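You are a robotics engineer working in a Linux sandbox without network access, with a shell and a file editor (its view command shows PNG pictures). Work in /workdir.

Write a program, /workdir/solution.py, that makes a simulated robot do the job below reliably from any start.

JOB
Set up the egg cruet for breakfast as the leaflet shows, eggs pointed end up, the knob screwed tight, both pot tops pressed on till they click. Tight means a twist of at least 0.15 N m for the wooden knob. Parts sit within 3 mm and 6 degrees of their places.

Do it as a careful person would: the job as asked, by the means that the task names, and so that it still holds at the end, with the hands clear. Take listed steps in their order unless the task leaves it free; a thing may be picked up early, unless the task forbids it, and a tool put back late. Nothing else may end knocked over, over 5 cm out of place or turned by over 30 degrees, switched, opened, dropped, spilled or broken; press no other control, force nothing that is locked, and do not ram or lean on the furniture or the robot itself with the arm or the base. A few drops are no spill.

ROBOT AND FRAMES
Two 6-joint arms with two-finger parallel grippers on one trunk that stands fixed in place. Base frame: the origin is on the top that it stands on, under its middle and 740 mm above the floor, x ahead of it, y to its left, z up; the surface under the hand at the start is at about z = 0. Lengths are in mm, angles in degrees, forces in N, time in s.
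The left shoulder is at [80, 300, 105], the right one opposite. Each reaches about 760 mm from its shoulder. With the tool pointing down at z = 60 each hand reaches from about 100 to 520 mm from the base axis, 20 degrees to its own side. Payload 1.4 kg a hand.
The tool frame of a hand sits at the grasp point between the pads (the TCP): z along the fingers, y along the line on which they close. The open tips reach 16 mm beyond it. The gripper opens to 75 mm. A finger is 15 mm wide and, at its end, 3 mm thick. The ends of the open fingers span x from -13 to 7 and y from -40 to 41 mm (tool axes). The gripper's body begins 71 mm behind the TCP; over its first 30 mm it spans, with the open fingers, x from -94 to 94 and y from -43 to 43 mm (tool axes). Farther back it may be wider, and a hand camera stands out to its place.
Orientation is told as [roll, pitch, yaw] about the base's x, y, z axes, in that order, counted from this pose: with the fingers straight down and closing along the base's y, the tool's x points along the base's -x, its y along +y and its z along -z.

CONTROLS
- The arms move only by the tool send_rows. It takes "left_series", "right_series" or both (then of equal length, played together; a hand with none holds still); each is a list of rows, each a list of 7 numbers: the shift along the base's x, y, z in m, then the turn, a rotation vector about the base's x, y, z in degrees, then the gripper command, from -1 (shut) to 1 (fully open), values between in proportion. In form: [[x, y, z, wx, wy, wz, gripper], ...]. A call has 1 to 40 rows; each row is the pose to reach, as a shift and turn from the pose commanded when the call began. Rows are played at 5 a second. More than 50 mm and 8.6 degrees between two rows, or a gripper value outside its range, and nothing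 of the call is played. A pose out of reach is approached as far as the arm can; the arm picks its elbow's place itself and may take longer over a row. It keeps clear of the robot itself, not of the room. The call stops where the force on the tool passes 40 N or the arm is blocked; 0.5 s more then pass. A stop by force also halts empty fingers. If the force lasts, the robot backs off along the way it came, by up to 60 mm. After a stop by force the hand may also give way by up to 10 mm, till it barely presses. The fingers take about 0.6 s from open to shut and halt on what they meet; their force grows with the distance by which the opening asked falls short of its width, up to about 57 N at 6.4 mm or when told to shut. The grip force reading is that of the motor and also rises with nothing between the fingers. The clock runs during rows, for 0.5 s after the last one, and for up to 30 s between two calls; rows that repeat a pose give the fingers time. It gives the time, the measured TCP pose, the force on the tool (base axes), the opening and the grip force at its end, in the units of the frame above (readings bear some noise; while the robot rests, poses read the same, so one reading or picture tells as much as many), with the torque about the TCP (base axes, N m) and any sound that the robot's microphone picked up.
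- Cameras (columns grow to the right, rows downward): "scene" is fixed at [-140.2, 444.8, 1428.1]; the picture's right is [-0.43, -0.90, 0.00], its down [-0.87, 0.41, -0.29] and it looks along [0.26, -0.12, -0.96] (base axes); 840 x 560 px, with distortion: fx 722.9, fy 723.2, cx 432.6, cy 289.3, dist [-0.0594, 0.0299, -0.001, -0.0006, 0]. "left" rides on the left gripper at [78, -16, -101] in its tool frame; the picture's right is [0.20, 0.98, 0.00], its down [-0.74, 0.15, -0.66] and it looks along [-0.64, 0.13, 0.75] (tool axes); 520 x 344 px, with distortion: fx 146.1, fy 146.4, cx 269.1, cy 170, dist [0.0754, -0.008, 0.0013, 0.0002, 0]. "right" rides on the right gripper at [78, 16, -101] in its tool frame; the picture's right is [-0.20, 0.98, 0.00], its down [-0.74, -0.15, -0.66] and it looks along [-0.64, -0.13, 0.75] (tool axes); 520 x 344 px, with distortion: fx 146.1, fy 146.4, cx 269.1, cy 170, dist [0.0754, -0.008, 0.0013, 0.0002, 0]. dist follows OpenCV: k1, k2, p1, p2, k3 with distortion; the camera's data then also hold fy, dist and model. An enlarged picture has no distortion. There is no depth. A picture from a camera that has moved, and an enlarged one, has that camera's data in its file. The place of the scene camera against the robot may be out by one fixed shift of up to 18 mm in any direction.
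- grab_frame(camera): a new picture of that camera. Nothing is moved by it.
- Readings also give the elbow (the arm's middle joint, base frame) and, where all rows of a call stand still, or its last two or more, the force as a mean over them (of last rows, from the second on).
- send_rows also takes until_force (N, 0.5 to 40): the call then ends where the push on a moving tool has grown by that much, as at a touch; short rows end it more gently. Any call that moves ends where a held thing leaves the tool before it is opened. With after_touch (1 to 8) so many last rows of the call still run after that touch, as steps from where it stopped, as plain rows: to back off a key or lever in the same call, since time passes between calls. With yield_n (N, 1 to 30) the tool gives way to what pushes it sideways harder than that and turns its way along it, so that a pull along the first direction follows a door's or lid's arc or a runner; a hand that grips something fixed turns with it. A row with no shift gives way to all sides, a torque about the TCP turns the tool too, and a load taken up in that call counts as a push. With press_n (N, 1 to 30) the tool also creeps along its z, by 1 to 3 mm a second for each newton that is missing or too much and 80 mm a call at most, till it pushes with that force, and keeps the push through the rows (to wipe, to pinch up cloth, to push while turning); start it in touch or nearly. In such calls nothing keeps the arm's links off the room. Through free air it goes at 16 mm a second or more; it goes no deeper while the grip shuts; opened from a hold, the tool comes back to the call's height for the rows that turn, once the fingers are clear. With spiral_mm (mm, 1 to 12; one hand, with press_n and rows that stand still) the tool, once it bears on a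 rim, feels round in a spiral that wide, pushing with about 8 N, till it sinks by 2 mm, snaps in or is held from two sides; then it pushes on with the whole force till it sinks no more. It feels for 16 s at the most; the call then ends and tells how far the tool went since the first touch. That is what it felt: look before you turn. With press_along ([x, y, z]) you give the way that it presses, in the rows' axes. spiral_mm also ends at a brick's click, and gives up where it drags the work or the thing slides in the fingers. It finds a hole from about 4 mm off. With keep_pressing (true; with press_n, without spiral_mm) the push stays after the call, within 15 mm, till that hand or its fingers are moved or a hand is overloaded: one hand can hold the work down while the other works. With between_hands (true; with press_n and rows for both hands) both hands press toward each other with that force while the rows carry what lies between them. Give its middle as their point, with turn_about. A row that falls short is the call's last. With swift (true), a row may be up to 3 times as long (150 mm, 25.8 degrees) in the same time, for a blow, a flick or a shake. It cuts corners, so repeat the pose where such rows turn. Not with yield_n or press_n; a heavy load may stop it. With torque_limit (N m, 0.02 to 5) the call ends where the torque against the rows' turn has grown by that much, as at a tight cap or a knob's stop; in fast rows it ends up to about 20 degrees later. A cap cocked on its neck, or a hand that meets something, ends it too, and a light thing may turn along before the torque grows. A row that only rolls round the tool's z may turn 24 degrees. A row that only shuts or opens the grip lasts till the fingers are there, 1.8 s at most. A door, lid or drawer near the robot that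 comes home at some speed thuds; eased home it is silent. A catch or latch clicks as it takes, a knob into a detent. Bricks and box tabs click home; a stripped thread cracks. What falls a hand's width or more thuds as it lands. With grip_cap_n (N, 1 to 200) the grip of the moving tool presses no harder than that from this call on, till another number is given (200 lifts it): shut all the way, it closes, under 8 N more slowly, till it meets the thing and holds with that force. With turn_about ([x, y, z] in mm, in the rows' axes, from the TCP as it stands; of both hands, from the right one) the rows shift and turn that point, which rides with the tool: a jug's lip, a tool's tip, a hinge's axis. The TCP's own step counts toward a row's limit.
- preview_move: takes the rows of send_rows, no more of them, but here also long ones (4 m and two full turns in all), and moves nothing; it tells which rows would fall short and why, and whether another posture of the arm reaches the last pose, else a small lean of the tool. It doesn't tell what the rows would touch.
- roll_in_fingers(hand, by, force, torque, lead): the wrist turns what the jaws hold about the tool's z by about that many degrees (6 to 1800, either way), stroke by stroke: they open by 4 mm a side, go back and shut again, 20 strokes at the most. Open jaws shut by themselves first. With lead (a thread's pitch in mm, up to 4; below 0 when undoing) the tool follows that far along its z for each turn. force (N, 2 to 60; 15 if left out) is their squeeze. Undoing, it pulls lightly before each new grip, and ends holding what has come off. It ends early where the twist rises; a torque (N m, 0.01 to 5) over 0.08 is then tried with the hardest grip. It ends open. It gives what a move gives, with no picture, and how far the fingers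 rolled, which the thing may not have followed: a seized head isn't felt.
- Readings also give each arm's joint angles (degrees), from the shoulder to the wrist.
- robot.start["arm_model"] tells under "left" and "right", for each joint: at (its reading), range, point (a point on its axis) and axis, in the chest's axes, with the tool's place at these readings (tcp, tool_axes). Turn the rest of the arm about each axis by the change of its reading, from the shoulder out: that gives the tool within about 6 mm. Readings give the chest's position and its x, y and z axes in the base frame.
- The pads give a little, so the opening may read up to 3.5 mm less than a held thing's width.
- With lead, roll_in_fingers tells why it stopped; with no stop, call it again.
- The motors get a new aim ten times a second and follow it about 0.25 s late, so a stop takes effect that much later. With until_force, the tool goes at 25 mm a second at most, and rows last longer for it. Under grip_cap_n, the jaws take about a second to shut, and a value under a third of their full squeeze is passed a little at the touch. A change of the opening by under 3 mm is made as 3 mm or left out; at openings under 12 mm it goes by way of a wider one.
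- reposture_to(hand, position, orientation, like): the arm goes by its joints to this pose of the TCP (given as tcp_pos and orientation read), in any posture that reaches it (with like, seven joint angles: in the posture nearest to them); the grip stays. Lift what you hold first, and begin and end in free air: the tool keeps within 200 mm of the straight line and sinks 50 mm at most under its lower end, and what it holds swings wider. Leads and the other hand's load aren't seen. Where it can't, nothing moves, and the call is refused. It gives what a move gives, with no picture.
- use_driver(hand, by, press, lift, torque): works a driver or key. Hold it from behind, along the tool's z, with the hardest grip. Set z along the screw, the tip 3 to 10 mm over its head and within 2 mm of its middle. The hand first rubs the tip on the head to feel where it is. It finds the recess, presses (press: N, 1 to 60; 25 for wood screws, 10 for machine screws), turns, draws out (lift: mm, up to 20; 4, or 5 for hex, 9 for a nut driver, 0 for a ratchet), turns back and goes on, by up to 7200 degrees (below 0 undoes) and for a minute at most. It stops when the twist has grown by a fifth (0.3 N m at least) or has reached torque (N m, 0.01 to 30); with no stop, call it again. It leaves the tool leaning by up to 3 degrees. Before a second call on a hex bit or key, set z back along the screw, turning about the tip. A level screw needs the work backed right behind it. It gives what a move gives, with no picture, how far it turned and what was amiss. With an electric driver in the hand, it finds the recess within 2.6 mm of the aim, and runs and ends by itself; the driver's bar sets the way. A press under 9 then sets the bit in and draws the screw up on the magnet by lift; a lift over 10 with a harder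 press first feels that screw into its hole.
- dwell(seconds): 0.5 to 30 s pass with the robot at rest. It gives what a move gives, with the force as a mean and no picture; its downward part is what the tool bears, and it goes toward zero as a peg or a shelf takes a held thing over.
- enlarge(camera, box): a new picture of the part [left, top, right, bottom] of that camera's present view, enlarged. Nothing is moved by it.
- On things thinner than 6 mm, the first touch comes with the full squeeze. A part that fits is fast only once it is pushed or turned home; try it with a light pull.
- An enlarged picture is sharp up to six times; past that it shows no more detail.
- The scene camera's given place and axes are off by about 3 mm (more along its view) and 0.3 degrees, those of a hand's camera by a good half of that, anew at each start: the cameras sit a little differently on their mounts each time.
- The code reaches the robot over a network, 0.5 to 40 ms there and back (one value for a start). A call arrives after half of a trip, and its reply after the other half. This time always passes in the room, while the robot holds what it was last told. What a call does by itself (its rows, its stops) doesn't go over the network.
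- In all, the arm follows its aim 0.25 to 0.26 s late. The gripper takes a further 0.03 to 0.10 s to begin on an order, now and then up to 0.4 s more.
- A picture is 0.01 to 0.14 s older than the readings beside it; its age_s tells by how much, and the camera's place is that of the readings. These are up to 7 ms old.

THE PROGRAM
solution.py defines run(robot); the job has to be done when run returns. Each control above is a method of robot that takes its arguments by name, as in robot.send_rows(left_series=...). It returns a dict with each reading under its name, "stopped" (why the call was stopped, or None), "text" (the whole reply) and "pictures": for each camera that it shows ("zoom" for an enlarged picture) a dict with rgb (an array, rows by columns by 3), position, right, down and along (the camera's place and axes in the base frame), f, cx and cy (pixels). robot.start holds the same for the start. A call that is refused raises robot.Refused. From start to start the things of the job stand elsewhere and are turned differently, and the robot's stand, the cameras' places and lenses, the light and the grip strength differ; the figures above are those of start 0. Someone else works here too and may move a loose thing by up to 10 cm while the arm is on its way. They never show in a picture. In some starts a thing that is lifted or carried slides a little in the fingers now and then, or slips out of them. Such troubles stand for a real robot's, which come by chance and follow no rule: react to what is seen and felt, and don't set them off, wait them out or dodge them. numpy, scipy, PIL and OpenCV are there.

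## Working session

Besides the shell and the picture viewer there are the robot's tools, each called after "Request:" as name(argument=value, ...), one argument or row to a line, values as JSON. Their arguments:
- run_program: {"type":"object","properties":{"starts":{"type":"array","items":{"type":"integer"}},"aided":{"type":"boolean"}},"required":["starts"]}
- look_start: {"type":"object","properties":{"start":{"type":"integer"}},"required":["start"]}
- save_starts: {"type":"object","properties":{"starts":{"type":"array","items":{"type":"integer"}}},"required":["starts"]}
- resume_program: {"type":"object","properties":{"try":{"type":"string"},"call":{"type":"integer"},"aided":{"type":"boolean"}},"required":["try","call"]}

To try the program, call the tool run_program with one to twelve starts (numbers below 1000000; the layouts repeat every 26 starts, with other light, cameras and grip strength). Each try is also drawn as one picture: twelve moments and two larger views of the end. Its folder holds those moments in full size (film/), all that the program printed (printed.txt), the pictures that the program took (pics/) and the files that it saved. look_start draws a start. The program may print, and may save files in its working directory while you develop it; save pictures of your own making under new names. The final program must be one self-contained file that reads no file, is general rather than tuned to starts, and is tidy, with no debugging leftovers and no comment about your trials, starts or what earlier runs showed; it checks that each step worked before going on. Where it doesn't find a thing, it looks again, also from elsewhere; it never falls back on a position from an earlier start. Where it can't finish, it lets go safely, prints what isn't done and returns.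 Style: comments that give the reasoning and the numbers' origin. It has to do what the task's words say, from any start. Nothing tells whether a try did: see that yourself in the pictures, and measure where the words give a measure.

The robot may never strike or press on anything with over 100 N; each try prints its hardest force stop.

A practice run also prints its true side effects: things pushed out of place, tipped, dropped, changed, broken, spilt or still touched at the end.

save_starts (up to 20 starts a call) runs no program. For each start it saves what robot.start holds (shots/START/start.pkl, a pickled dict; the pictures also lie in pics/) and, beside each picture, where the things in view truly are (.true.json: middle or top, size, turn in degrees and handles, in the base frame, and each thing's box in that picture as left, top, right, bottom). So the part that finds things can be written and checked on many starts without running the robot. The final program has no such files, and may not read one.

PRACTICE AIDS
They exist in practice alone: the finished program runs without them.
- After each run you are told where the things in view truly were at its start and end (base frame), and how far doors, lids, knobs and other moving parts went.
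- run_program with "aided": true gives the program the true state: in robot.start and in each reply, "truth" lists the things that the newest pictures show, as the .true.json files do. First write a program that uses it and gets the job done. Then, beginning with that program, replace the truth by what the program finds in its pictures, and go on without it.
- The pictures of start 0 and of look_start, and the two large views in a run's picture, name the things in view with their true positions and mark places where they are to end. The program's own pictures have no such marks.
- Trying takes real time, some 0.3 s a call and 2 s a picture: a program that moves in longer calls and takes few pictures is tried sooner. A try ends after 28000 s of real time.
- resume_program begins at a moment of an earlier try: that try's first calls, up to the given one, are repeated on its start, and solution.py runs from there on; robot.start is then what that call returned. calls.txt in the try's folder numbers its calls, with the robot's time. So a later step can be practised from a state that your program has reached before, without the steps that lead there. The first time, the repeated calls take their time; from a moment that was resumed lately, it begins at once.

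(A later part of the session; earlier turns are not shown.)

Request:
run_program(
  starts=[28,29,30,31,32,33,35,36,51,53],
  aided=true,
)

```text
start 28: the program ran to its end; ended at 1437 s after 1087 calls; force stops 0; side effects: none; picture: runs/025_start28/film.png
truly, at the start (base frame, mm): cruet base middle [299.0, 152.0, 63.0], turned -174.0 degrees; column middle [426.0, 316.0, 45.0], turned -90.0 degrees; teal egg cup middle [66.0, 457.0, 23.0], turned 67.0 degrees; boiled egg middle [329.0, 485.0, 32.0], turned -90.0 degrees; teal egg cup middle [218.0, 386.0, 27.0], turned 39.0 degrees; boiled egg middle [330.0, 400.0, 32.0], turned -90.0 degrees; teal egg cup middle [236.0, 314.0, 27.0], turned -90.0 degrees; boiled egg middle [424.0, 486.0, 32.0], turned -90.0 degrees; teal egg cup middle [331.0, 315.0, 27.0], turned -90.0 degrees; boiled egg middle [425.0, 401.0, 32.0], turned -90.0 degrees; salt pot middle [350.0, -198.0, 31.0], turned -90.0 degrees; pepper pot middle [350.0, -264.0, 31.0], turned -90.0 degrees; spoon gallery middle [335.0, -105.0, 13.0], turned -78.0 degrees; egg spoon middle [440.0, -98.0, 61.0], turned -90.0 degrees; egg spoon middle [440.0, -148.0, 61.0], turned -90.0 degrees; egg spoon middle [440.0, -198.0, 61.0], turned -90.0 degrees
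truly, at the end (base frame, mm): cruet base middle [299.0, 152.0, 63.0], turned -174.0 degrees; column middle [299.0, 152.0, 55.0], turned -158.0 degrees; teal egg cup middle [352.0, 110.0, 37.0], turned -107.0 degrees; boiled egg middle [256.0, 98.0, 67.0], turned -173.0 degrees; teal egg cup middle [342.0, 205.0, 37.0], turned 26.0 degrees; boiled egg middle [342.0, 205.0, 67.0], turned -129.0 degrees; teal egg cup middle [246.0, 195.0, 37.0], turned 172.0 degrees; boiled egg middle [351.0, 110.0, 67.0], turned -152.0 degrees; teal egg cup middle [256.0, 99.0, 37.0], turned -173.0 degrees; boiled egg middle [245.0, 195.0, 67.0], turned -159.0 degrees; salt pot middle [395.0, 163.0, 41.0], turned -56.0 degrees; pepper pot middle [201.0, 141.0, 41.0], turned -24.0 degrees; spoon gallery middle [298.0, 152.0, 104.0], turned 6.0 degrees; egg spoon middle [295.0, 188.0, 83.0], turned -175.0 degrees; egg spoon middle [303.0, 116.0, 83.0], turned 7.0 degrees; egg spoon middle [263.0, 149.0, 83.0], turned -81.0 degrees
Setback: the cup is not where it was
The cruet is set up.

start 29: the program ran to its end; ended at 1569 s after 1194 calls; force stops 0; side effects: none; picture: runs/025_start29/film.png
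truly, at the start (base frame, mm): cruet base middle [340.0, -87.0, 63.0], turned -91.0 degrees; column middle [430.0, 122.0, 45.0], turned -90.0 degrees; teal egg cup middle [226.0, 314.0, 27.0], turned 175.0 degrees; boiled egg middle [335.0, 292.0, 32.0], turned -90.0 degrees; teal egg cup middle [113.0, 147.0, 23.0], turned -65.0 degrees; boiled egg middle [335.0, 207.0, 32.0], turned -90.0 degrees; teal egg cup middle [240.0, 122.0, 27.0], turned -90.0 degrees; boiled egg middle [430.0, 292.0, 32.0], turned -90.0 degrees; teal egg cup middle [335.0, 122.0, 27.0], turned -90.0 degrees; boiled egg middle [430.0, 207.0, 32.0], turned -90.0 degrees; salt pot middle [350.0, -398.0, 31.0], turned -90.0 degrees; pepper pot middle [350.0, -464.0, 31.0], turned -90.0 degrees; spoon gallery middle [335.0, -305.0, 13.0], turned -78.0 degrees; egg spoon middle [440.0, -298.0, 61.0], turned -90.0 degrees; egg spoon middle [440.0, -348.0, 61.0], turned -90.0 degrees; egg spoon middle [440.0, -398.0, 61.0], turned -90.0 degrees
truly, at the end (base frame, mm): cruet base middle [340.0, -87.0, 63.0], turned -91.0 degrees; column middle [339.0, -87.0, 55.0], turned 161.0 degrees; teal egg cup middle [292.0, -39.0, 37.0], turned 178.0 degrees; boiled egg middle [388.0, -40.0, 67.0], turned -155.0 degrees; teal egg cup middle [292.0, -135.0, 37.0], turned -51.0 degrees; boiled egg middle [389.0, -135.0, 67.0], turned -120.0 degrees; teal egg cup middle [388.0, -136.0, 37.0], turned -169.0 degrees; boiled egg middle [292.0, -135.0, 67.0], turned -149.0 degrees; teal egg cup middle [389.0, -40.0, 37.0], turned -121.0 degrees; boiled egg middle [292.0, -38.0, 67.0], turned -136.0 degrees; salt pot middle [341.0, 11.0, 41.0], turned -33.0 degrees; pepper pot middle [340.0, -185.0, 41.0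], turned -46.0 degrees; spoon gallery middle [340.0, -88.0, 104.0], turned -91.0 degrees; egg spoon middle [340.0, -51.0, 83.0], turned -179.0 degrees; egg spoon middle [340.0, -124.0, 83.0], turned 0.0 degrees; egg spoon middle [304.0, -87.0, 83.0], turned -89.0 degrees
Setback: the column has slid in the fingers
Setback: the column had to be put down
Setback: the silver is not where it was
The cruet is set up.

start 30: the program ran to its end; ended at 1416 s after 1069 calls; force stops 0; side effects: none; picture: runs/025_start30/film.png
truly, at the start (base frame, mm): cruet base middle [258.0, -142.0, 63.0], turned 173.0 degrees; column middle [430.0, 22.0, 45.0], turned -90.0 degrees; teal egg cup middle [129.0, 182.0, 23.0], turned 131.0 degrees; boiled egg middle [335.0, 192.0, 32.0], turned -90.0 degrees; teal egg cup middle [123.0, 89.0, 23.0], turned -17.0 degrees; boiled egg middle [335.0, 107.0, 32.0], turned -90.0 degrees; teal egg cup middle [240.0, 22.0, 27.0], turned -90.0 degrees; boiled egg middle [430.0, 192.0, 32.0], turned -90.0 degrees; teal egg cup middle [335.0, 22.0, 27.0], turned -90.0 degrees; boiled egg middle [430.0, 107.0, 32.0], turned -90.0 degrees; salt pot middle [350.0, -498.0, 31.0], turned -90.0 degrees; pepper pot middle [350.0, -564.0, 31.0], turned -90.0 degrees; spoon gallery middle [335.0, -405.0, 13.0], turned -78.0 degrees; egg spoon middle [440.0, -398.0, 61.0], turned -90.0 degrees; egg spoon middle [440.0, -448.0, 61.0], turned -90.0 degrees; egg spoon middle [440.0, -498.0, 61.0], turned -90.0 degrees
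truly, at the end (base frame, mm): cruet base middle [258.0, -142.0, 63.0], turned 173.0 degrees; column middle [258.0, -143.0, 55.0], turned -67.0 degrees; teal egg cup middle [216.0, -89.0, 37.0], turned -161.0 degrees; boiled egg middle [215.0, -89.0, 67.0], turned 173.0 degrees; teal egg cup middle [311.0, -101.0, 37.0], turned 66.0 degrees; boiled egg middle [205.0, -184.0, 67.0], turned -53.0 degrees; teal egg cup middle [300.0, -196.0, 37.0], turned -157.0 degrees; boiled egg middle [311.0, -101.0, 67.0], turned -127.0 degrees; teal egg cup middle [204.0, -184.0, 37.0], turned -98.0 degrees; boiled egg middle [301.0, -196.0, 67.0], turned -82.0 degrees; salt pot middle [355.0, -154.0, 41.0], turned -52.0 degrees; pepper pot middle [161.0, -130.0, 41.0], turned -23.0 degrees; spoon gallery middle [258.0, -142.0, 104.0], turned -97.0 degrees; egg spoon middle [262.0, -107.0, 83.0], turned 171.0 degrees; egg spoon middle [294.0, -146.0, 83.0], turned 86.0 degrees; egg spoon middle [254.0, -178.0, 83.0], turned -3.0 degrees
The cruet is set up.

start 31: the program ran to its end; ended at 1596 s after 1171 calls; force stops 0; side effects: none; picture: runs/025_start31/film.png
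truly, at the start (base frame, mm): cruet base middle [363.0, 68.0, 63.0], turned 80.0 degrees; column middle [430.0, 272.0, 45.0], turned -90.0 degrees; teal egg cup middle [62.0, 501.0, 23.0], turned 51.0 degrees; boiled egg middle [335.0, 442.0, 32.0], turned -90.0 degrees; teal egg cup middle [275.0, 362.0, 27.0], turned 88.0 degrees; boiled egg middle [335.0, 357.0, 32.0], turned -90.0 degrees; boiled egg middle [430.0, 442.0, 32.0], turned -90.0 degrees; teal egg cup middle [335.0, 272.0, 27.0], turned -90.0 degrees; boiled egg middle [430.0, 357.0, 32.0], turned -90.0 degrees; salt pot middle [355.0, -249.0, 31.0], turned -90.0 degrees; pepper pot middle [355.0, -315.0, 31.0], turned -90.0 degrees; spoon gallery middle [340.0, -156.0, 13.0], turned -78.0 degrees; egg spoon middle [445.0, -149.0, 61.0], turned -90.0 degrees; egg spoon middle [445.0, -199.0, 61.0], turned -90.0 degrees; egg spoon middle [445.0, -249.0, 61.0], turned -90.0 degrees; egg spoon middle [445.0, -299.0, 61.0], turned -90.0 degrees
truly, at the end (base frame, mm): cruet base middle [363.0, 68.0, 63.0], turned 80.0 degrees; column middle [362.0, 69.0, 55.0], turned -130.0 degrees; teal egg cup middle [324.0, 124.0, 37.0], turned -52.0 degrees; boiled egg middle [418.0, 106.0, 67.0], turned -159.0 degrees; teal egg cup middle [418.0, 107.0, 37.0], turned 63.0 degrees; boiled egg middle [402.0, 12.0, 67.0], turned -145.0 degrees; teal egg cup middle [402.0, 12.0, 37.0], turned -71.0 degrees; boiled egg middle [307.0, 28.0, 67.0], turned -144.0 degrees; teal egg cup middle [307.0, 29.0, 37.0], turned 170.0 degrees; boiled egg middle [323.0, 123.0, 67.0], turned -145.0 degrees; salt pot middle [346.0, -29.0, 41.0], turned -54.0 degrees; pepper pot middle [379.0, 165.0, 41.0], turned -71.0 degrees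; spoon gallery middle [363.0, 68.0, 104.0], turned -10.0 degrees; egg spoon middle [328.0, 75.0, 83.0], turned -96.0 degrees; egg spoon middle [369.0, 103.0, 83.0], turned 170.0 degrees; egg spoon middle [398.0, 61.0, 83.0], turned 79.0 degrees
Setback: the spoon does not go in
The cruet is set up.

start 32: the program ran to its end; ended at 1582 s after 1144 calls; force stops 0; side effects: none; picture: runs/025_start32/film.png
truly, at the start (base frame, mm): cruet base middle [266.0, 90.0, 63.0], turned 6.0 degrees; column middle [406.0, 271.0, 45.0], turned -90.0 degrees; teal egg cup middle [217.0, 442.0, 27.0], turned -90.0 degrees; boiled egg middle [312.0, 441.0, 32.0], turned -90.0 degrees; teal egg cup middle [187.0, 362.0, 27.0], turned 103.0 degrees; boiled egg middle [312.0, 356.0, 32.0], turned -90.0 degrees; teal egg cup middle [216.0, 272.0, 27.0], turned -90.0 degrees; boiled egg middle [407.0, 441.0, 32.0], turned -90.0 degrees; teal egg cup middle [311.0, 271.0, 27.0], turned -90.0 degrees; boiled egg middle [407.0, 356.0, 32.0], turned -90.0 degrees; salt pot middle [350.0, -248.0, 31.0], turned -90.0 degrees; pepper pot middle [350.0, -314.0, 31.0], turned -90.0 degrees; spoon gallery middle [335.0, -155.0, 13.0], turned -78.0 degrees; egg spoon middle [440.0, -148.0, 61.0], turned -90.0 degrees; egg spoon middle [440.0, -198.0, 61.0], turned -90.0 degrees; egg spoon middle [440.0, -248.0, 61.0], turned -90.0 degrees
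truly, at the end (base frame, mm): cruet base middle [266.0, 89.0, 63.0], turned 6.0 degrees; column middle [267.0, 89.0, 55.0], turned -160.0 degrees; teal egg cup middle [223.0, 37.0, 37.0], turned 170.0 degrees; boiled egg middle [318.0, 45.0, 67.0], turned -144.0 degrees; teal egg cup middle [214.0, 132.0, 37.0], turned 94.0 degrees; boiled egg middle [214.0, 131.0, 67.0], turned -174.0 degrees; teal egg cup middle [318.0, 46.0, 37.0], turned -55.0 degrees; boiled egg middle [309.0, 142.0, 67.0], turned -144.0 degrees; teal egg cup middle [309.0, 141.0, 37.0], turned -84.0 degrees; boiled egg middle [223.0, 36.0, 67.0], turned -144.0 degrees; salt pot middle [169.0, 80.0, 41.0], turned -24.0 degrees; pepper pot middle [364.0, 99.0, 41.0], turned -39.0 degrees; spoon gallery middle [266.0, 90.0, 104.0], turned 5.0 degrees; egg spoon middle [263.0, 126.0, 83.0], turned -171.0 degrees; egg spoon middle [231.0, 87.0, 83.0], turned -80.0 degrees; egg spoon middle [303.0, 92.0, 83.0], turned 95.0 degrees
Setback: the spoon does not sit right
Setback: the spoon has turned in the fingers
Setback: the spoon has turned in the fingers
Setback: the spoon had to be put down
Setback: no hand can bring the spoon to its place
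Setback: no hand can bring the spoon to its place
Setback: no hand can bring the spoon to its place
Setback: no hand can bring the spoon to its place
Setback: no hand can bring the spoon to its place
Setback: no hand can bring the spoon to its place
Setback: no hand can bring the spoon to its place
Setback: no hand can bring the spoon to its place
Not done: 1 x spoon

start 33: the program ran to its end; ended at 1830 s after 1377 calls; force stops 1, the hardest at 40 N; side effects: none; picture: runs/025_start33/film.png
truly, at the start (base frame, mm): cruet base middle [370.0, 119.0, 63.0], turned -105.0 degrees; column middle [430.0, 322.0, 45.0], turned -90.0 degrees; teal egg cup middle [128.0, 453.0, 23.0], turned 111.0 degrees; boiled egg middle [335.0, 492.0, 32.0], turned -90.0 degrees; teal egg cup middle [267.0, 398.0, 27.0], turned -177.0 degrees; boiled egg middle [335.0, 407.0, 32.0], turned -90.0 degrees; boiled egg middle [430.0, 492.0, 32.0], turned -90.0 degrees; teal egg cup middle [335.0, 322.0, 27.0], turned -90.0 degrees; boiled egg middle [430.0, 407.0, 32.0], turned -90.0 degrees; salt pot middle [350.0, -198.0, 31.0], turned -90.0 degrees; pepper pot middle [350.0, -264.0, 31.0], turned -90.0 degrees; spoon gallery middle [335.0, -105.0, 13.0], turned -78.0 degrees; egg spoon middle [440.0, -98.0, 61.0], turned -90.0 degrees; egg spoon middle [440.0, -148.0, 61.0], turned -90.0 degrees; egg spoon middle [440.0, -198.0, 61.0], turned -90.0 degrees; egg spoon middle [440.0, -248.0, 61.0], turned -90.0 degrees
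truly, at the end (base frame, mm): cruet base middle [370.0, 119.0, 63.0], turned -105.0 degrees; column middle [370.0, 119.0, 55.0], turned -119.0 degrees; teal egg cup middle [428.0, 153.0, 37.0], turned 83.0 degrees; boiled egg middle [312.0, 83.0, 67.0], turned -178.0 degrees; teal egg cup middle [336.0, 177.0, 37.0], turned 93.0 degrees; boiled egg middle [403.0, 59.0, 67.0], turned -165.0 degrees; teal egg cup middle [404.0, 60.0, 37.0], turned -89.0 degrees; boiled egg middle [428.0, 152.0, 67.0], turned -165.0 degrees; teal egg cup middle [311.0, 84.0, 37.0], turned -89.0 degrees; boiled egg middle [336.0, 177.0, 67.0], turned -150.0 degrees; salt pot middle [395.0, 213.0, 41.0], turned -75.0 degrees; pepper pot middle [346.0, 24.0, 41.0], turned -44.0 degrees; spoon gallery middle [370.0, 119.0, 104.0], turned -15.0 degrees; egg spoon middle [362.0, 84.0, 83.0], turned -11.0 degrees; egg spoon middle [405.0, 110.0, 83.0], turned 79.0 degrees; egg spoon middle [379.0, 153.0, 83.0], turned 165.0 degrees
Setback: the gallery is not where it was
Setback: the right hand does not come to its mark
Setback: the spoon does not sit right
Setback: the fingers did not close on the spoon
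Setback: the fingers did not close on the spoon
Setback: the silver is not where it was
Setback: no hand can bring the spoon to its place
Setback: no hand can bring the spoon to its place
Setback: no hand can bring the spoon to its place
Setback: no hand can bring the spoon to its place
Setback: no hand can bring the spoon to its place
Setback: no hand can bring the spoon to its place
Setback: no hand can bring the spoon to its place
Setback: no hand can bring the spoon to its place
Not done: 1 x spoon

start 35: the program ran to its end; ended at 1426 s after 1079 calls; force stops 0; side effects: none; picture: runs/025_start35/film.png
truly, at the start (base frame, mm): cruet base middle [338.0, 208.0, 63.0], turned -86.0 degrees; column middle [440.0, 424.0, 45.0], turned -88.0 degrees; teal egg cup middle [65.0, 528.0, 23.0], turned -96.0 degrees; boiled egg middle [338.0, 590.0, 32.0], turned -88.0 degrees; teal egg cup middle [154.0, 446.0, 23.0], turned -18.0 degrees; boiled egg middle [341.0, 505.0, 32.0], turned -88.0 degrees; teal egg cup middle [250.0, 416.0, 27.0], turned -88.0 degrees; boiled egg middle [433.0, 594.0, 32.0], turned -88.0 degrees; teal egg cup middle [345.0, 420.0, 27.0], turned -88.0 degrees; boiled egg middle [436.0, 509.0, 32.0], turned -88.0 degrees; salt pot middle [350.0, -98.0, 31.0], turned -90.0 degrees; pepper pot middle [350.0, -164.0, 31.0], turned -90.0 degrees; spoon gallery middle [335.0, -5.0, 13.0], turned -78.0 degrees; egg spoon middle [440.0, 2.0, 61.0], turned -90.0 degrees; egg spoon middle [440.0, -48.0, 61.0], turned -90.0 degrees; egg spoon middle [440.0, -98.0, 61.0], turned -90.0 degrees
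truly, at the end (base frame, mm): cruet base middle [338.0, 208.0, 63.0], turned -86.0 degrees; column middle [338.0, 209.0, 55.0], turned -176.0 degrees; teal egg cup middle [287.0, 253.0, 37.0], turned 162.0 degrees; boiled egg middle [382.0, 259.0, 67.0], turned -158.0 degrees; teal egg cup middle [390.0, 164.0, 37.0], turned -149.0 degrees; boiled egg middle [293.0, 156.0, 67.0], turned -157.0 degrees; teal egg cup middle [383.0, 260.0, 37.0], turned -129.0 degrees; boiled egg middle [390.0, 164.0, 67.0], turned -158.0 degrees; teal egg cup middle [294.0, 156.0, 37.0], turned 156.0 degrees; boiled egg middle [287.0, 252.0, 67.0], turned -157.0 degrees; salt pot middle [331.0, 305.0, 41.0], turned -40.0 degrees; pepper pot middle [346.0, 110.0, 41.0], turned -71.0 degrees; spoon gallery middle [338.0, 208.0, 104.0], turned -176.0 degrees; egg spoon middle [336.0, 243.0, 83.0], turned -179.0 degrees; egg spoon middle [302.0, 204.0, 83.0], turned -92.0 degrees; egg spoon middle [341.0, 172.0, 83.0], turned 11.0 degrees
The cruet is set up.

start 36: the program ran to its end; ended at 1581 s after 1229 calls; force stops 0; side effects: none; picture: runs/025_start36/film.png
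truly, at the start (base frame, mm): cruet base middle [335.0, 119.0, 63.0], turned -97.0 degrees; column middle [430.0, 322.0, 45.0], turned -90.0 degrees; teal egg cup middle [63.0, 538.0, 23.0], turned 171.0 degrees; boiled egg middle [335.0, 492.0, 32.0], turned -90.0 degrees; teal egg cup middle [261.0, 488.0, 27.0], turned -49.0 degrees; boiled egg middle [335.0, 407.0, 32.0], turned -90.0 degrees; teal egg cup middle [240.0, 322.0, 27.0], turned -90.0 degrees; boiled egg middle [430.0, 492.0, 32.0], turned -90.0 degrees; teal egg cup middle [335.0, 322.0, 27.0], turned -90.0 degrees; boiled egg middle [430.0, 407.0, 32.0], turned -90.0 degrees; salt pot middle [350.0, -198.0, 31.0], turned -90.0 degrees; pepper pot middle [350.0, -264.0, 31.0], turned -90.0 degrees; spoon gallery middle [335.0, -105.0, 13.0], turned -78.0 degrees; egg spoon middle [440.0, -98.0, 61.0], turned -90.0 degrees; egg spoon middle [440.0, -148.0, 61.0], turned -90.0 degrees; egg spoon middle [440.0, -198.0, 61.0], turned -90.0 degrees
truly, at the end (base frame, mm): cruet base middle [335.0, 119.0, 63.0], turned -97.0 degrees; column middle [336.0, 119.0, 55.0], turned 173.0 degrees; teal egg cup middle [389.0, 161.0, 37.0], turned 73.0 degrees; boiled egg middle [376.0, 65.0, 67.0], turned -158.0 degrees; teal egg cup middle [294.0, 173.0, 37.0], turned -132.0 degrees; boiled egg middle [281.0, 78.0, 67.0], turned -142.0 degrees; teal egg cup middle [377.0, 65.0, 37.0], turned -172.0 degrees; boiled egg middle [293.0, 173.0, 67.0], turned -143.0 degrees; teal egg cup middle [281.0, 78.0, 37.0], turned 172.0 degrees; boiled egg middle [390.0, 160.0, 67.0], turned -142.0 degrees; salt pot middle [347.0, 216.0, 41.0], turned -67.0 degrees; pepper pot middle [323.0, 22.0, 41.0], turned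 -38.0 degrees; spoon gallery middle [335.0, 119.0, 104.0], turned -7.0 degrees; egg spoon middle [339.0, 154.0, 83.0], turned 171.0 degrees; egg spoon middle [299.0, 124.0, 83.0], turned -93.0 degrees; egg spoon middle [331.0, 83.0, 83.0], turned -3.0 degrees
Setback: the knob is not where it was
Setback: the spoon does not go in
The cruet is set up.

start 51: the program ran to its end; ended at 766 s after 589 calls; force stops 0; side effects: none; picture: runs/025_start51/film.png
truly, at the start (base frame, mm): cruet base middle [352.0, 158.0, 63.0], turned 97.0 degrees; column middle [379.0, 359.0, 45.0], turned -92.0 degrees; teal egg cup middle [169.0, 527.0, 27.0], turned 29.0 degrees; boiled egg middle [290.0, 533.0, 32.0], turned -92.0 degrees; teal egg cup middle [192.0, 451.0, 27.0], turned -92.0 degrees; boiled egg middle [287.0, 448.0, 32.0], turned -92.0 degrees; boiled egg middle [385.0, 529.0, 32.0], turned -92.0 degrees; teal egg cup middle [284.0, 363.0, 27.0], turned -92.0 degrees; boiled egg middle [382.0, 444.0, 32.0], turned -92.0 degrees; salt pot middle [300.0, -148.0, 31.0], turned -90.0 degrees; pepper pot middle [300.0, -214.0, 31.0], turned -90.0 degrees; spoon gallery middle [285.0, -55.0, 13.0], turned -78.0 degrees; egg spoon middle [390.0, -48.0, 61.0], turned -90.0 degrees; egg spoon middle [390.0, -98.0, 61.0], turned -90.0 degrees; egg spoon middle [390.0, -148.0, 61.0], turned -90.0 degrees; egg spoon middle [390.0, -198.0, 61.0], turned -90.0 degrees
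truly, at the end (base frame, mm): cruet base middle [352.0, 158.0, 63.0], turned 97.0 degrees; column middle [353.0, 158.0, 55.0], turned 173.0 degrees; teal egg cup middle [394.0, 212.0, 37.0], turned -23.0 degrees; boiled egg middle [312.0, 104.0, 67.0], turned 171.0 degrees; teal egg cup middle [406.0, 116.0, 37.0], turned -130.0 degrees; boiled egg middle [406.0, 116.0, 67.0], turned 170.0 degrees; teal egg cup middle [299.0, 199.0, 37.0], turned 141.0 degrees; boiled egg middle [394.0, 211.0, 67.0], turned -145.0 degrees; teal egg cup middle [311.0, 105.0, 37.0], turned 154.0 degrees; boiled egg middle [299.0, 199.0, 67.0], turned -130.0 degrees; salt pot middle [365.0, 60.0, 41.0], turned -69.0 degrees; pepper pot middle [339.0, 256.0, 41.0], turned -53.0 degrees; spoon gallery middle [352.0, 158.0, 105.0], turned 7.0 degrees; egg spoon middle [390.0, -48.0, 61.0], turned -90.0 degrees; egg spoon middle [390.0, -98.0, 61.0], turned -90.0 degrees; egg spoon middle [390.0, -148.0, 61.0], turned -90.0 degrees
Setback: no hand can bring the knob to its place
Setback: no hand can bring the knob to its place
Setback: no hand can bring the knob to its place
Setback: no hand can bring the knob to its place
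Setback: no hand can bring the knob to its place
Setback: no hand can bring the knob to its place
Setback: no hand can bring the knob to its place
Setback: no hand can bring the knob to its place
Not done: 1 x knob, 4 x spoon

start 53: the program ran to its end; ended at 1699 s after 1342 calls; force stops 0; side effects: none; picture: runs/025_start53/film.png
truly, at the start (base frame, mm): cruet base middle [368.0, 221.0, 63.0], turned -93.0 degrees; column middle [430.0, 422.0, 45.0], turned -90.0 degrees; teal egg cup middle [122.0, 578.0, 23.0], turned 81.0 degrees; boiled egg middle [335.0, 592.0, 32.0], turned -90.0 degrees; teal egg cup middle [131.0, 501.0, 23.0], turned 70.0 degrees; boiled egg middle [335.0, 507.0, 32.0], turned -90.0 degrees; teal egg cup middle [240.0, 422.0, 27.0], turned -90.0 degrees; boiled egg middle [430.0, 592.0, 32.0], turned -90.0 degrees; teal egg cup middle [335.0, 422.0, 27.0], turned -90.0 degrees; boiled egg middle [430.0, 507.0, 32.0], turned -90.0 degrees; salt pot middle [350.0, -98.0, 31.0], turned -90.0 degrees; pepper pot middle [350.0, -164.0, 31.0], turned -90.0 degrees; spoon gallery middle [335.0, -5.0, 13.0], turned -78.0 degrees; egg spoon middle [440.0, 2.0, 61.0], turned -90.0 degrees; egg spoon middle [440.0, -48.0, 61.0], turned -90.0 degrees; egg spoon middle [440.0, -98.0, 61.0], turned -90.0 degrees
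truly, at the end (base frame, mm): cruet base middle [368.0, 221.0, 63.0], turned -93.0 degrees; column middle [369.0, 221.0, 55.0], turned -168.0 degrees; teal egg cup middle [323.0, 271.0, 37.0], turned -27.0 degrees; boiled egg middle [319.0, 174.0, 67.0], turned -152.0 degrees; teal egg cup middle [418.0, 267.0, 37.0], turned 22.0 degrees; boiled egg middle [415.0, 170.0, 67.0], turned -156.0 degrees; teal egg cup middle [414.0, 170.0, 37.0], turned -123.0 degrees; boiled egg middle [323.0, 270.0, 67.0], turned -108.0 degrees; teal egg cup middle [318.0, 175.0, 37.0], turned -88.0 degrees; boiled egg middle [419.0, 267.0, 67.0], turned -77.0 degrees; salt pot middle [374.0, 319.0, 41.0], turned -33.0 degrees; pepper pot middle [364.0, 123.0, 41.0], turned -65.0 degrees; spoon gallery middle [369.0, 221.0, 104.0], turned -2.0 degrees; egg spoon middle [371.0, 256.0, 83.0], turned 178.0 degrees; egg spoon middle [368.0, 184.0, 83.0], turned -7.0 degrees; egg spoon middle [333.0, 222.0, 83.0], turned -94.0 degrees
Setback: the egg has slipped out
Setback: the spoon does not go in
Setback: the spoon does not go in
The cruet is set up.
```

```bash
cd /workdir; awk 'NR%16==0' /tmp/mem.txt | head -12; for s in 28 29 30 31 32 33 35 36 51 53; do echo == $s; grep -E "MOVE spoon|PLACED spoon|SHAKEN|SLID|TROUBLE|LOST|cpu" runs/025_start$s/say.txt | grep -v "no hand can\| inf " | cut -c1-120 | sed 's/  */ /g'; done
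```

```text
14:08:49 Mem: 3984 1928 1672 13 619 2055 1.77 2.02 1.88 3/173 1004
14:16:50 Mem: 3984 2281 1285 13 659 1703 1.07 1.28 1.57 3/169 1355
14:24:50 Mem: 3984 2401 1212 13 615 1583 0.80 0.92 1.26 2/169 1453
14:32:50 Mem: 3984 2112 1468 13 652 1872 0.52 0.96 1.16 2/167 1565
14:40:50 Mem: 3984 2142 1665 13 427 1842 0.27 0.45 0.83 2/165 1661
14:48:51 Mem: 3984 2101 1707 13 428 1883 0.74 0.45 0.64 2/167 1760
14:56:51 Mem: 3984 2106 1673 13 460 1878 0.42 0.49 0.59 1/168 1860
15:04:51 Mem: 3984 1415 2313 13 512 2569 0.60 0.65 0.66 1/158 1999
15:12:51 Mem: 3984 737 3160 13 343 3247 0.04 0.21 0.44 1/137 2146
15:20:52 Mem: 3984 551 3444 13 224 3433 0.01 0.09 0.28 2/133 2257
14:05:26 Mem: 3984 2061 1541 13 615 1922 298316 python3.13 272208 python3.13 248384 python3.13
14:06:47 Mem: 3984 1998 1600 13 621 1986 298376 python3.13 282968 python3.13 216772 python3.13
== 28
177 LOST cup [226.67 377.8 4. ] 0.02 516.0
177 TROUBLE the cup is not where it was
286 held 0.22 0.64 SLID [ 0.55 0.16 2.62 -0.11 -1.17 0. ] 31.1
308 sink -6.78 -0.27 [0.4 0.4 3.6] SHAKEN
366 held 0.26 0.64 SLID [0.01 0.09 0.31 0.2 3.58 0. ] 31.1
413 held 0.66 0.81 SLID [-0.31 -0.06 0.08 0.38 -1.9 -0. ] 31.1
500 held 0.10 0.73 SLID [ 0.49 0.2 2.72 -0.34 0.42 0. ] 41.2
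822 MOVE spoon right 18.35 [ 446. -259. 8.] to [312. 107. 30.] lean 35 yaw 0 RELAY
870 PLACED spoon 0.61 369.0 [ 0.8 0.74 -0.72] 0.88 3.41
870 MOVE spoon left 8.85 [313. 109. 30.] to [345. 147. 30.] lean 15 yaw 180 
897 held 0.47 0.62 SLID [-4.7 1.18 0.21 -1.3 -3.79 -1.68] 21.0
909 sink 61.62 72.94 [ 1.2 -0.7 7.8] SHAKEN
912 held 0.22 0.60 SLID [ 2.97 0.69 -0.94 -0.26 1.77 0.99] 21.0
937 PLACED spoon 0.68 67.0 [-0.99 -1.05 1.7 ] 0.95 -2.3
937 MOVE spoon left 5.0 [ 448. -108. 8.] to [303. 179. 30.] lean 55 yaw 0 
980 PLACED spoon 0.51 391.0 [0.94 0.8 1.08] 0.25 -0.51
980 MOVE spoon right 3.25 [ 448. -211. 8.] to [271. 141. 30.] lean 50 yaw 0 
1022 PLACED spoon 0.58 406.0 [ 0.55 -0.23 0.03] 0.52 -1.45
1022 MOVE spoon right 1.52 [ 446. -156. 8.] to [310. 108. 30.] lean 35 yaw 0 
1062 sink 54.23 72.35 [-0.9 -2.1 2. ] SHAKEN
1084 PLACED spoon 0.59 400.0 [ 0.93 -0.37 -0.08] 0.91 -0.94
1087 cpu 243.25 462 MB
== 29
58 held 0.06 0.25 SLID [11.46 -3.45 -4.29 4. 3.15 0.08] 16.2
58 TROUBLE the column has slid in the fingers
64 LOST column [ 99.07 14.16 113.46] 0.25 234.0
66 TROUBLE the column had to be put down
373 held 0.30 0.77 SLID [ 1.23 -0.08 2.15 0.26 0.09 0. ] 31.0
431 LOST silver [ 230.07 -464.92 4. ] 0.13 135.0
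431 TROUBLE the silver is not where it was
505 held 0.34 0.85 SLID [ 0.17 -0.03 0.49 -0.07 -0.27 0. ] 30.7
630 held 0.15 0.62 SLID [0.37 0.07 2.06 0.32 0.32 0. ] 40.9
963 MOVE spoon right 10.71 [ 426. -450. 8.] to [363. -91. 30.] lean 35 yaw -90 
1002 PLACED spoon 0.56 300.0 [ 0.36 0.63 -0.82] 1.04 -0.39
1002 MOVE spoon right 10.25 [ 426. -298. 8.] to [292. -90. 30.] lean 20 yaw 0 RELAY
1042 PLACED spoon 0.53 330.0 [ 0.44 0.32 -0.78] 0.64 -0.45
1042 MOVE spoon left 1.84 [292. -89. 30.] to [328. -54. 30.] lean 35 yaw 0 
1075 sink 55.51 72.6 [0. 0.1 4.6] SHAKEN
1097 PLACED spoon 0.51 392.0 [-0.74 0.53 0.43] 0.76 0.98
1097 MOVE spoon right 0.86 [ 428. -347. 8.] to [ 329. -124. 30.] lean 20 yaw 0 
1145 PLACED spoon 0.62 329.0 [ 0.35 -0.09 -0.6 ] 0.64 0.68
1145 MOVE spoon right 0.37 [ 430. -396. 8.] to [293. -89. 30.] lean 20 yaw 0 
1192 PLACED spoon 0.56 324.0 [ 1. 0.54 -0.87] 0.74 0.73
1194 cpu 288.43 478 MB
== 30
663 held 0.53 0.73 SLID [ 1.94 0.38 -3.11 0.14 2.64 -0.02] 25.1
822 MOVE spoon right 12.06 [ 429. -405. 8.] to [ 213. -146. 30.] lean 25 yaw 0 RELAY
870 PLACED spoon 0.54 392.0 [ 0.71 0.43 -0.11] 0.56 1.86
870 MOVE spoon left 2.91 [ 214. -146. 30.] to [ 253. -115. 30.] lean 45 yaw 0 
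931 PLACED spoon 0.51 396.0 [-0.28 -0.18 0.4 ] 0.32 3.23
931 MOVE spoon right 9.2 [ 428. -455. 8.] to [ 286. -154. 30.] lean 55 yaw -90 
958 held 0.33 0.55 SLID [ 0.12 -0.97 -0.14 1.79 0.19 0.18] 4.9
980 PLACED spoon 0.57 234.0 [-0.08 -0.43 0.69] 0.46 -1.99
980 MOVE spoon right 1.4 [ 428. -504. 8.] to [ 243. -187. 30.] lean 30 yaw 0 
1020 PLACED spoon 0.6 362.0 [ 0.88 1.37 -0.76] 0.78 1.99
1020 MOVE spoon right 1.3 [ 431. -557. 8.] to [ 213. -147. 30.] lean 30 yaw 0 
1067 PLACED spoon 0.56 401.0 [-0.82 0.59 1.5 ] 0.26 -0.1
1069 cpu 242.41 478 MB
== 31
361 held 0.52 0.70 SLID [-0.69 0.07 0.63 0.1 -2.58 -0.01] 30.2
763 MOVE spoon right 21.24 [ 436. -247. 8.] to [349. 37. 30.] lean 30 yaw 0 RELAY
808 PLACED spoon 0.61 357.0 [ 0.62 0.31 -0.84] 0.93 1.83
808 MOVE spoon left 12.7 [350. 37. 30.] to [391. 66. 30.] lean 15 yaw 180 
858 PLACED spoon 0.62 81.0 [-1.11 -0.78 1.87] 1.29 -1.62
858 MOVE spoon right 13.82 [ 438. -293. 8.] to [320. 78. 30.] lean 50 yaw 0 RELAY
897 PLACED spoon 0.51 411.0 [ 0.82 0.55 -0.04] 0.94 0.37
897 MOVE spoon left 2.61 [321. 79. 30.] to [362. 108. 30.] lean 35 yaw 0 
930 sink 61.07 73.03 [ 1.5 -0.2 7. ] SHAKEN
945 sink 60.88 73.08 [ 3.1 -1.3 7.5] SHAKEN
960 sink 62.05 72.92 [ 1.6 -0.3 6.2] SHAKEN
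964 TROUBLE the spoon does not go in
964 MOVE spoon left 12.25 [363. 105. 103.] to [322. 79. 30.] lean 37 yaw -4 RELAY
990 PLACED spoon 0.5 395.0 [-0.26 -0.42 0.75] 0.33 3.44
990 MOVE spoon right 3.38 [319. 77. 30.] to [349. 36. 30.] lean 50 yaw 0 
1034 PLACED spoon 0.69 380.0 [ 0.68 -0.43 0.28] 0.31 -0.39
1034 MOVE spoon right 18.22 [ 438. -196. 8.] to [317. 77. 30.] lean 50 yaw 0 RELAY
1080 PLACED spoon 0.55 401.0 [ 1.54 0.55 -0.22] 0.99 0.69
1080 MOVE spoon left 6.97 [322. 78. 30.] to [362. 107. 30.] lean 20 yaw 0 
1123 PLACED spoon 0.55 327.0 [ 0.24 -1.99 -1.2 ] 0.82 -1.13
1123 MOVE spoon right 3.3 [ 440. -146. 8.] to [323. 78. 30.] lean 45 yaw 0 
1168 PLACED spoon 0.59 370.0 [ 1.62 0.3 -0.81] 1.09 2.0
1171 cpu 279.9 451 MB
== 32
353 held 0.68 0.87 SLID [ 0.49 0.17 -0.66 -0.35 -0.91 0. ] 31.0
788 MOVE spoon right 15.09 [ 438. -290. 8.] to [270. 64. 30.] lean 20 yaw 0 RELAY
835 PLACED spoon 0.59 330.0 [ 0.78 1.57 -1.64] 1.25 0.89
835 MOVE spoon left 8.22 [270. 66. 30.] to [302. 103. 30.] lean 10 yaw 180 
875 PLACED spoon 0.65 104.0 [-1.71 -0.84 2.81] 1.43 -1.69
875 TROUBLE the spoon does not sit right
876 MOVE spoon right 14.9 [302. 102. 33.] to [303. 102. 30.] lean 50 yaw -90 
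914 sink 54.39 57.57 [3.3 4.3 2.8] SHAKEN
915 sink 36.39 40.68 [-1.2 -0.1 -1.7] SHAKEN
916 sink 32.39 37.88 [1. 3.4 1.2] SHAKEN
917 sink 28.39 34.49 [5. 6.6 1.8] SHAKEN
918 sink 24.39 31.68 [1.7 3.2 1.6] SHAKEN
919 sink 20.39 28.08 [0.9 2.4 1.9] SHAKEN
920 sink 16.39 25.37 [0.2 1.1 1.3] SHAKEN
921 sink 12.39 22.96 [0.7 1.7 2.2] SHAKEN
922 sink 8.39 19.86 [-0.6 1.5 1.6] SHAKEN
923 sink 4.39 16.79 [0.4 1.1 1.6] SHAKEN
924 sink 0.39 12.79 [-1.2 2. 1.9] SHAKEN
925 sink -3.61 9.58 [0.6 1.8 3.3] SHAKEN
926 sink -7.61 5.62 [1.2 2.9 1.3] SHAKEN
927 sink -11.61 4.32 [1.6 2.8 3.2] SHAKEN
930 held 0.13 0.33 SLID [-59.74 -9.55 67.12 2.56 -50.15 -4.55] 5.0
933 TROUBLE the spoon has turned in the fingers
933 MOVE spoon right 29.96 [290. 183. 82.] to [269. 64. 30.] lean 16 yaw -84 RELAY
940 held 0.24 0.42 SLID [-47. -5.13 10.77 2.33 -19.6 -1.73] 5.0
940 TROUBLE the spoon has turned in the fingers
953 LOST spoon [ 205.79 -168.85 131.57] 0.42 134.0
954 TROUBLE the spoon had to be put down
971 MOVE spoon right 20.15 [ 428. -236. 8.] to [270. 64. 30.] lean 20 yaw 0 RELAY
1018 PLACED spoon 0.54 331.0 [ 0.75 0.6 -0.45] 0.85 2.37
1018 MOVE spoon left 12.78 [271. 64. 30.] to [303. 103. 30.] lean 5 yaw 180 
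1058 PLACED spoon 0.57 153.0 [-0. -0.92 1.63] 0.5 0.3
1058 MOVE spoon right 12.57 [ 440. -138. 8.] to [264. 135. 30.] lean 50 yaw 90 
1103 PLACED spoon 0.45 207.0 [ 1.7 1.13 -0.02] 0.76 1.78
1103 MOVE spoon right 3.1 [ 441. -188. 8.] to [232. 97. 30.] lean 25 yaw 0 
1141 PLACED spoon 0.56 387.0 [-0.18 0.71 0.54] 0.7 0.15
1144 cpu 312.57 460 MB
== 33
579 LOST gallery [ 321.89 -119.4 4. ] 0.02 1001.0
579 TROUBLE the gallery is not where it was
670 TROUBLE the right hand does not come to its mark
859 MOVE spoon right 20.05 [ 426. -259. 8.] to [350. 65. 30.] lean 25 yaw 0 RELAY
908 sink 55.94 45.67 [3.9 3.7 0.5] SHAKEN
909 sink 37.94 35.29 [7.5 8.1 5.5] SHAKEN
910 sink 19.94 30.99 [1.4 0.9 5.8] SHAKEN
911 sink 15.94 23.84 [2. 0.3 3.2] SHAKEN
912 sink 11.94 18.95 [ 0.7 -1. 2.5] SHAKEN
913 sink 7.94 10.91 [ 2.4 -0.2 2.1] SHAKEN
914 sink -4.47 -1.41 [6.7 5.4 5.5] SHAKEN
919 PLACED spoon 0.27 262.0 [ 4.08 17.47 -3.51] 7.04 1.86
919 TROUBLE the spoon does not sit right
920 MOVE spoon left 21.94 [350. 80. 27.] to [394. 93. 30.] lean 15 yaw 180 
939 TROUBLE the fingers did not close on the spoon
941 MOVE spoon left 24.31 [351. 81. 27.] to [395. 94. 30.] lean 15 yaw 180 
954 TROUBLE the fingers did not close on the spoon
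956 MOVE spoon right 28.0 [ 432. -197. 8.] to [367. 139. 30.] lean 40 yaw 0 RELAY
1002 sink 47.32 72.54 [-5.3 -5.9 -1.9] SHAKEN
1006 LOST silver [384.51 196.22 60. ] 0.17 58.0
1009 TROUBLE the silver is not where it was
1026 MOVE spoon right 45.29 [377. 146. 105.] to [370. 136. 30.] lean 36 yaw 1 RELAY
1032 held 0.43 0.72 SLID [ 7.15 1.06 -5.53 -1.95 6.01 -1.47] 21.1
1061 PLACED spoon 0.57 21.0 [0.73 0.05 0.72] 0.64 0.33
1061 MOVE spoon left 33.63 [371. 136. 30.] to [327. 110. 30.] lean 20 yaw 180 RELAY
1116 PLACED spoon 0.55 332.0 [-0.81 0.27 2.06] 0.58 0.32
1116 MOVE spoon left 17.86 [327. 113. 30.] to [371. 139. 30.] lean 45 yaw 90 
1166 PLACED spoon 0.5 304.0 [-2.63 -0.31 0.86] 1.26 4.44
1166 MOVE spoon right 27.85 [ 430. -146. 8.] to [355. 69. 30.] lean 55 yaw 0 RELAY
1228 PLACED spoon 0.45 363.0 [-0.43 -1.8 1.06] 0.46 -2.86
1228 MOVE spoon right 15.62 [354. 68. 30.] to [397. 96. 30.] lean 55 yaw -90 
1286 PLACED spoon 0.56 207.0 [0.47 0.42 0.86] 0.93 0.2
1286 MOVE spoon right 5.25 [420. -92. 8.] to [347. 69. 30.] lean 55 yaw 0 
1324 sink 46.57 71.44 [-3.8 -3.8 -0.7] SHAKEN
1341 sink 46.55 71.62 [-1.5 -1.7 2.3] SHAKEN
1374 PLACED spoon 0.47 350.0 [-0.19 -1.73 1.18] 0.48 0.53
1377 cpu 355.98 469 MB
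== 35
836 MOVE spoon right 18.71 [ 433. -145. 8.] to [345. 174. 30.] lean 50 yaw 0 RELAY
891 PLACED spoon 0.52 412.0 [ 0.79 -0.75 0.76] 0.76 -0.6
891 MOVE spoon left 7.74 [342. 172. 30.] to [374. 211. 30.] lean 10 yaw 180 
934 PLACED spoon 0.63 114.0 [-0.66 -0.66 1.88] 1.18 -1.43
934 MOVE spoon left 7.03 [439. 4. 8.] to [332. 244. 30.] lean 35 yaw 0 
975 PLACED spoon 0.57 362.0 [ 0.35 -1.73 -0.91] 1.21 0.81
975 MOVE spoon right 3.0 [436. -97. 8.] to [338. 172. 30.] lean 45 yaw 0 
1032 PLACED spoon 0.53 408.0 [ 0.54 -0.26 0.3 ] 0.66 0.87
1032 MOVE spoon left 2.67 [437. -47. 8.] to [299. 204. 30.] lean 45 yaw 0 
1077 PLACED spoon 0.53 405.0 [ 0.57 0.07 -0.09] 0.79 2.27
1079 cpu 240.9 488 MB
== 36
624 LOST knob [ 234.08 -221.77 17.56] 0.27 158.0
624 TROUBLE the knob is not where it was
875 MOVE spoon right 17.72 [ 455. -248. 8.] to [337. 69. 30.] lean 30 yaw 0 RELAY
919 sink 54.73 71.83 [1.3 1.1 5. ] SHAKEN
941 sink 55.75 72.1 [3.2 2.1 6.3] SHAKEN
957 sink 55.82 72.28 [0.5 1.7 4.7] SHAKEN
961 TROUBLE the spoon does not go in
961 MOVE spoon right 21.18 [336. 71. 103.] to [336. 68. 30.] lean 33 yaw 3 RELAY
977 sink 55.6 72.23 [0.6 0.4 4.8] SHAKEN
996 sink 55.89 71.94 [-0.2 0.1 3.9] SHAKEN
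1020 PLACED spoon 0.63 401.0 [ 0.36 -0.53 0.65] 0.35 -1.11
1020 MOVE spoon left 8.7 [335. 67. 30.] to [375. 99. 30.] lean 10 yaw 180 
1064 PLACED spoon 0.69 104.0 [-0.11 -0.78 1.89] 1.15 -1.41
1064 MOVE spoon left 8.91 [462. -99. 8.] to [343. 140. 30.] lean 55 yaw 0 
1105 PLACED spoon 0.51 363.0 [-0.16 0.62 0.97] 0.45 1.14
1105 MOVE spoon right 5.88 [ 476. -195. 8.] to [334. 72. 30.] lean 55 yaw 0 
1138 sink 53.99 71.83 [-0.8 0.8 1. ] SHAKEN
1164 PLACED spoon 0.59 362.0 [ 0.42 -0.51 0.78] 0.52 0.73
1164 MOVE spoon right 4.71 [ 468. -147. 8.] to [302. 109. 30.] lean 50 yaw 0 
1198 sink 55.49 71.88 [0.8 7.9 7.9] SHAKEN
1226 PLACED spoon 0.59 408.0 [0.09 0.69 0.4 ] 0.7 -1.82
1229 cpu 268.04 463 MB
== 51
589 cpu 159.11 468 MB
== 53
147 held 0.24 0.75 SLID [ 0.08 -0.83 1.54 1.07 -0.74 0. ] 48.5
312 held 0.18 0.58 SLID [ 0.84 -0.07 2.63 0.02 -0.88 0.01] 31.0
492 TROUBLE the egg has slipped out
492 LOST egg [425.43 390.62 108.03] 0.7 148.0
874 MOVE spoon left 32.36 [447. -0. 8.] to [381. 181. 30.] lean 35 yaw 0 RELAY
917 PLACED spoon 0.59 56.0 [ 0.76 -0.93 0.16] 1.32 1.41
917 MOVE spoon left 12.61 [381. 181. 30.] to [384. 254. 30.] lean 10 yaw 0 
956 PLACED spoon 0.47 303.0 [ 0.9 -0.52 0.08] 0.44 0.1
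956 MOVE spoon right 20.76 [ 454. -149. 8.] to [379. 182. 30.] lean 50 yaw 0 RELAY
993 sink 46.91 71.72 [2.1 2.6 4.7] SHAKEN
996 held 0.27 0.54 SLID [ 2.91 -2.42 -3.56 2.43 2.44 -0.05] 20.9
1013 sink 47.16 72.1 [6.2 5.3 7.7] SHAKEN
1037 sink 43.06 65.7 [5. 6. 8.4] SHAKEN
1041 TROUBLE the spoon does not go in
1041 MOVE spoon right 27.54 [376. 191. 96.] to [377. 183. 30.] lean 53 yaw 12 RELAY
1077 sink 40.27 62.35 [5. 4. 6.2] SHAKEN
1097 sink 48.94 66.15 [1.5 1.5 3.6] SHAKEN
1098 sink 41.94 65.97 [6.4 7.1 8.2] SHAKEN
1118 sink 40.6 57.77 [7.6 6.8 6.3] SHAKEN
1119 sink 36.6 57.0 [4. 2.3 4.9] SHAKEN
1123 TROUBLE the spoon does not go in
1123 MOVE spoon right 31.66 [372. 182. 87.] to [371. 181. 30.] lean 57 yaw 12 RELAY
1156 sink 22.33 38.33 [4.3 3.5 4.9] SHAKEN
1157 sink 18.33 37.16 [5.5 4.8 6.4] SHAKEN
1177 sink 48.88 67.02 [7.8 7.8 8. ] SHAKEN
1178 sink 41.88 66.02 [-1.3 -1.7 2.1] SHAKEN
1216 PLACED spoon 0.49 357.0 [ 0.3 -1.44 1.15] 0.98 1.25
1216 MOVE spoon left 9.62 [375. 179. 30.] to [412. 215. 30.] lean 10 yaw 180 
1256 PLACED spoon 0.58 108.0 [-0.33 -0.8 0.89] 0.46 0.43
1256 MOVE spoon left 9.7 [446. -50. 8.] to [375. 181. 30.] lean 50 yaw -90 
1303 PLACED spoon 0.49 240.0 [ 1.19 0. -0.08] 0.92 -5.26
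1303 MOVE spoon left 3.91 [ 446. -102. 8.] to [339. 219. 30.] lean 55 yaw 0 
1340 PLACED spoon 0.55 384.0 [-1.43 -0.44 1.14] 0.95 0.2
1342 cpu 293.95 474 MB
```

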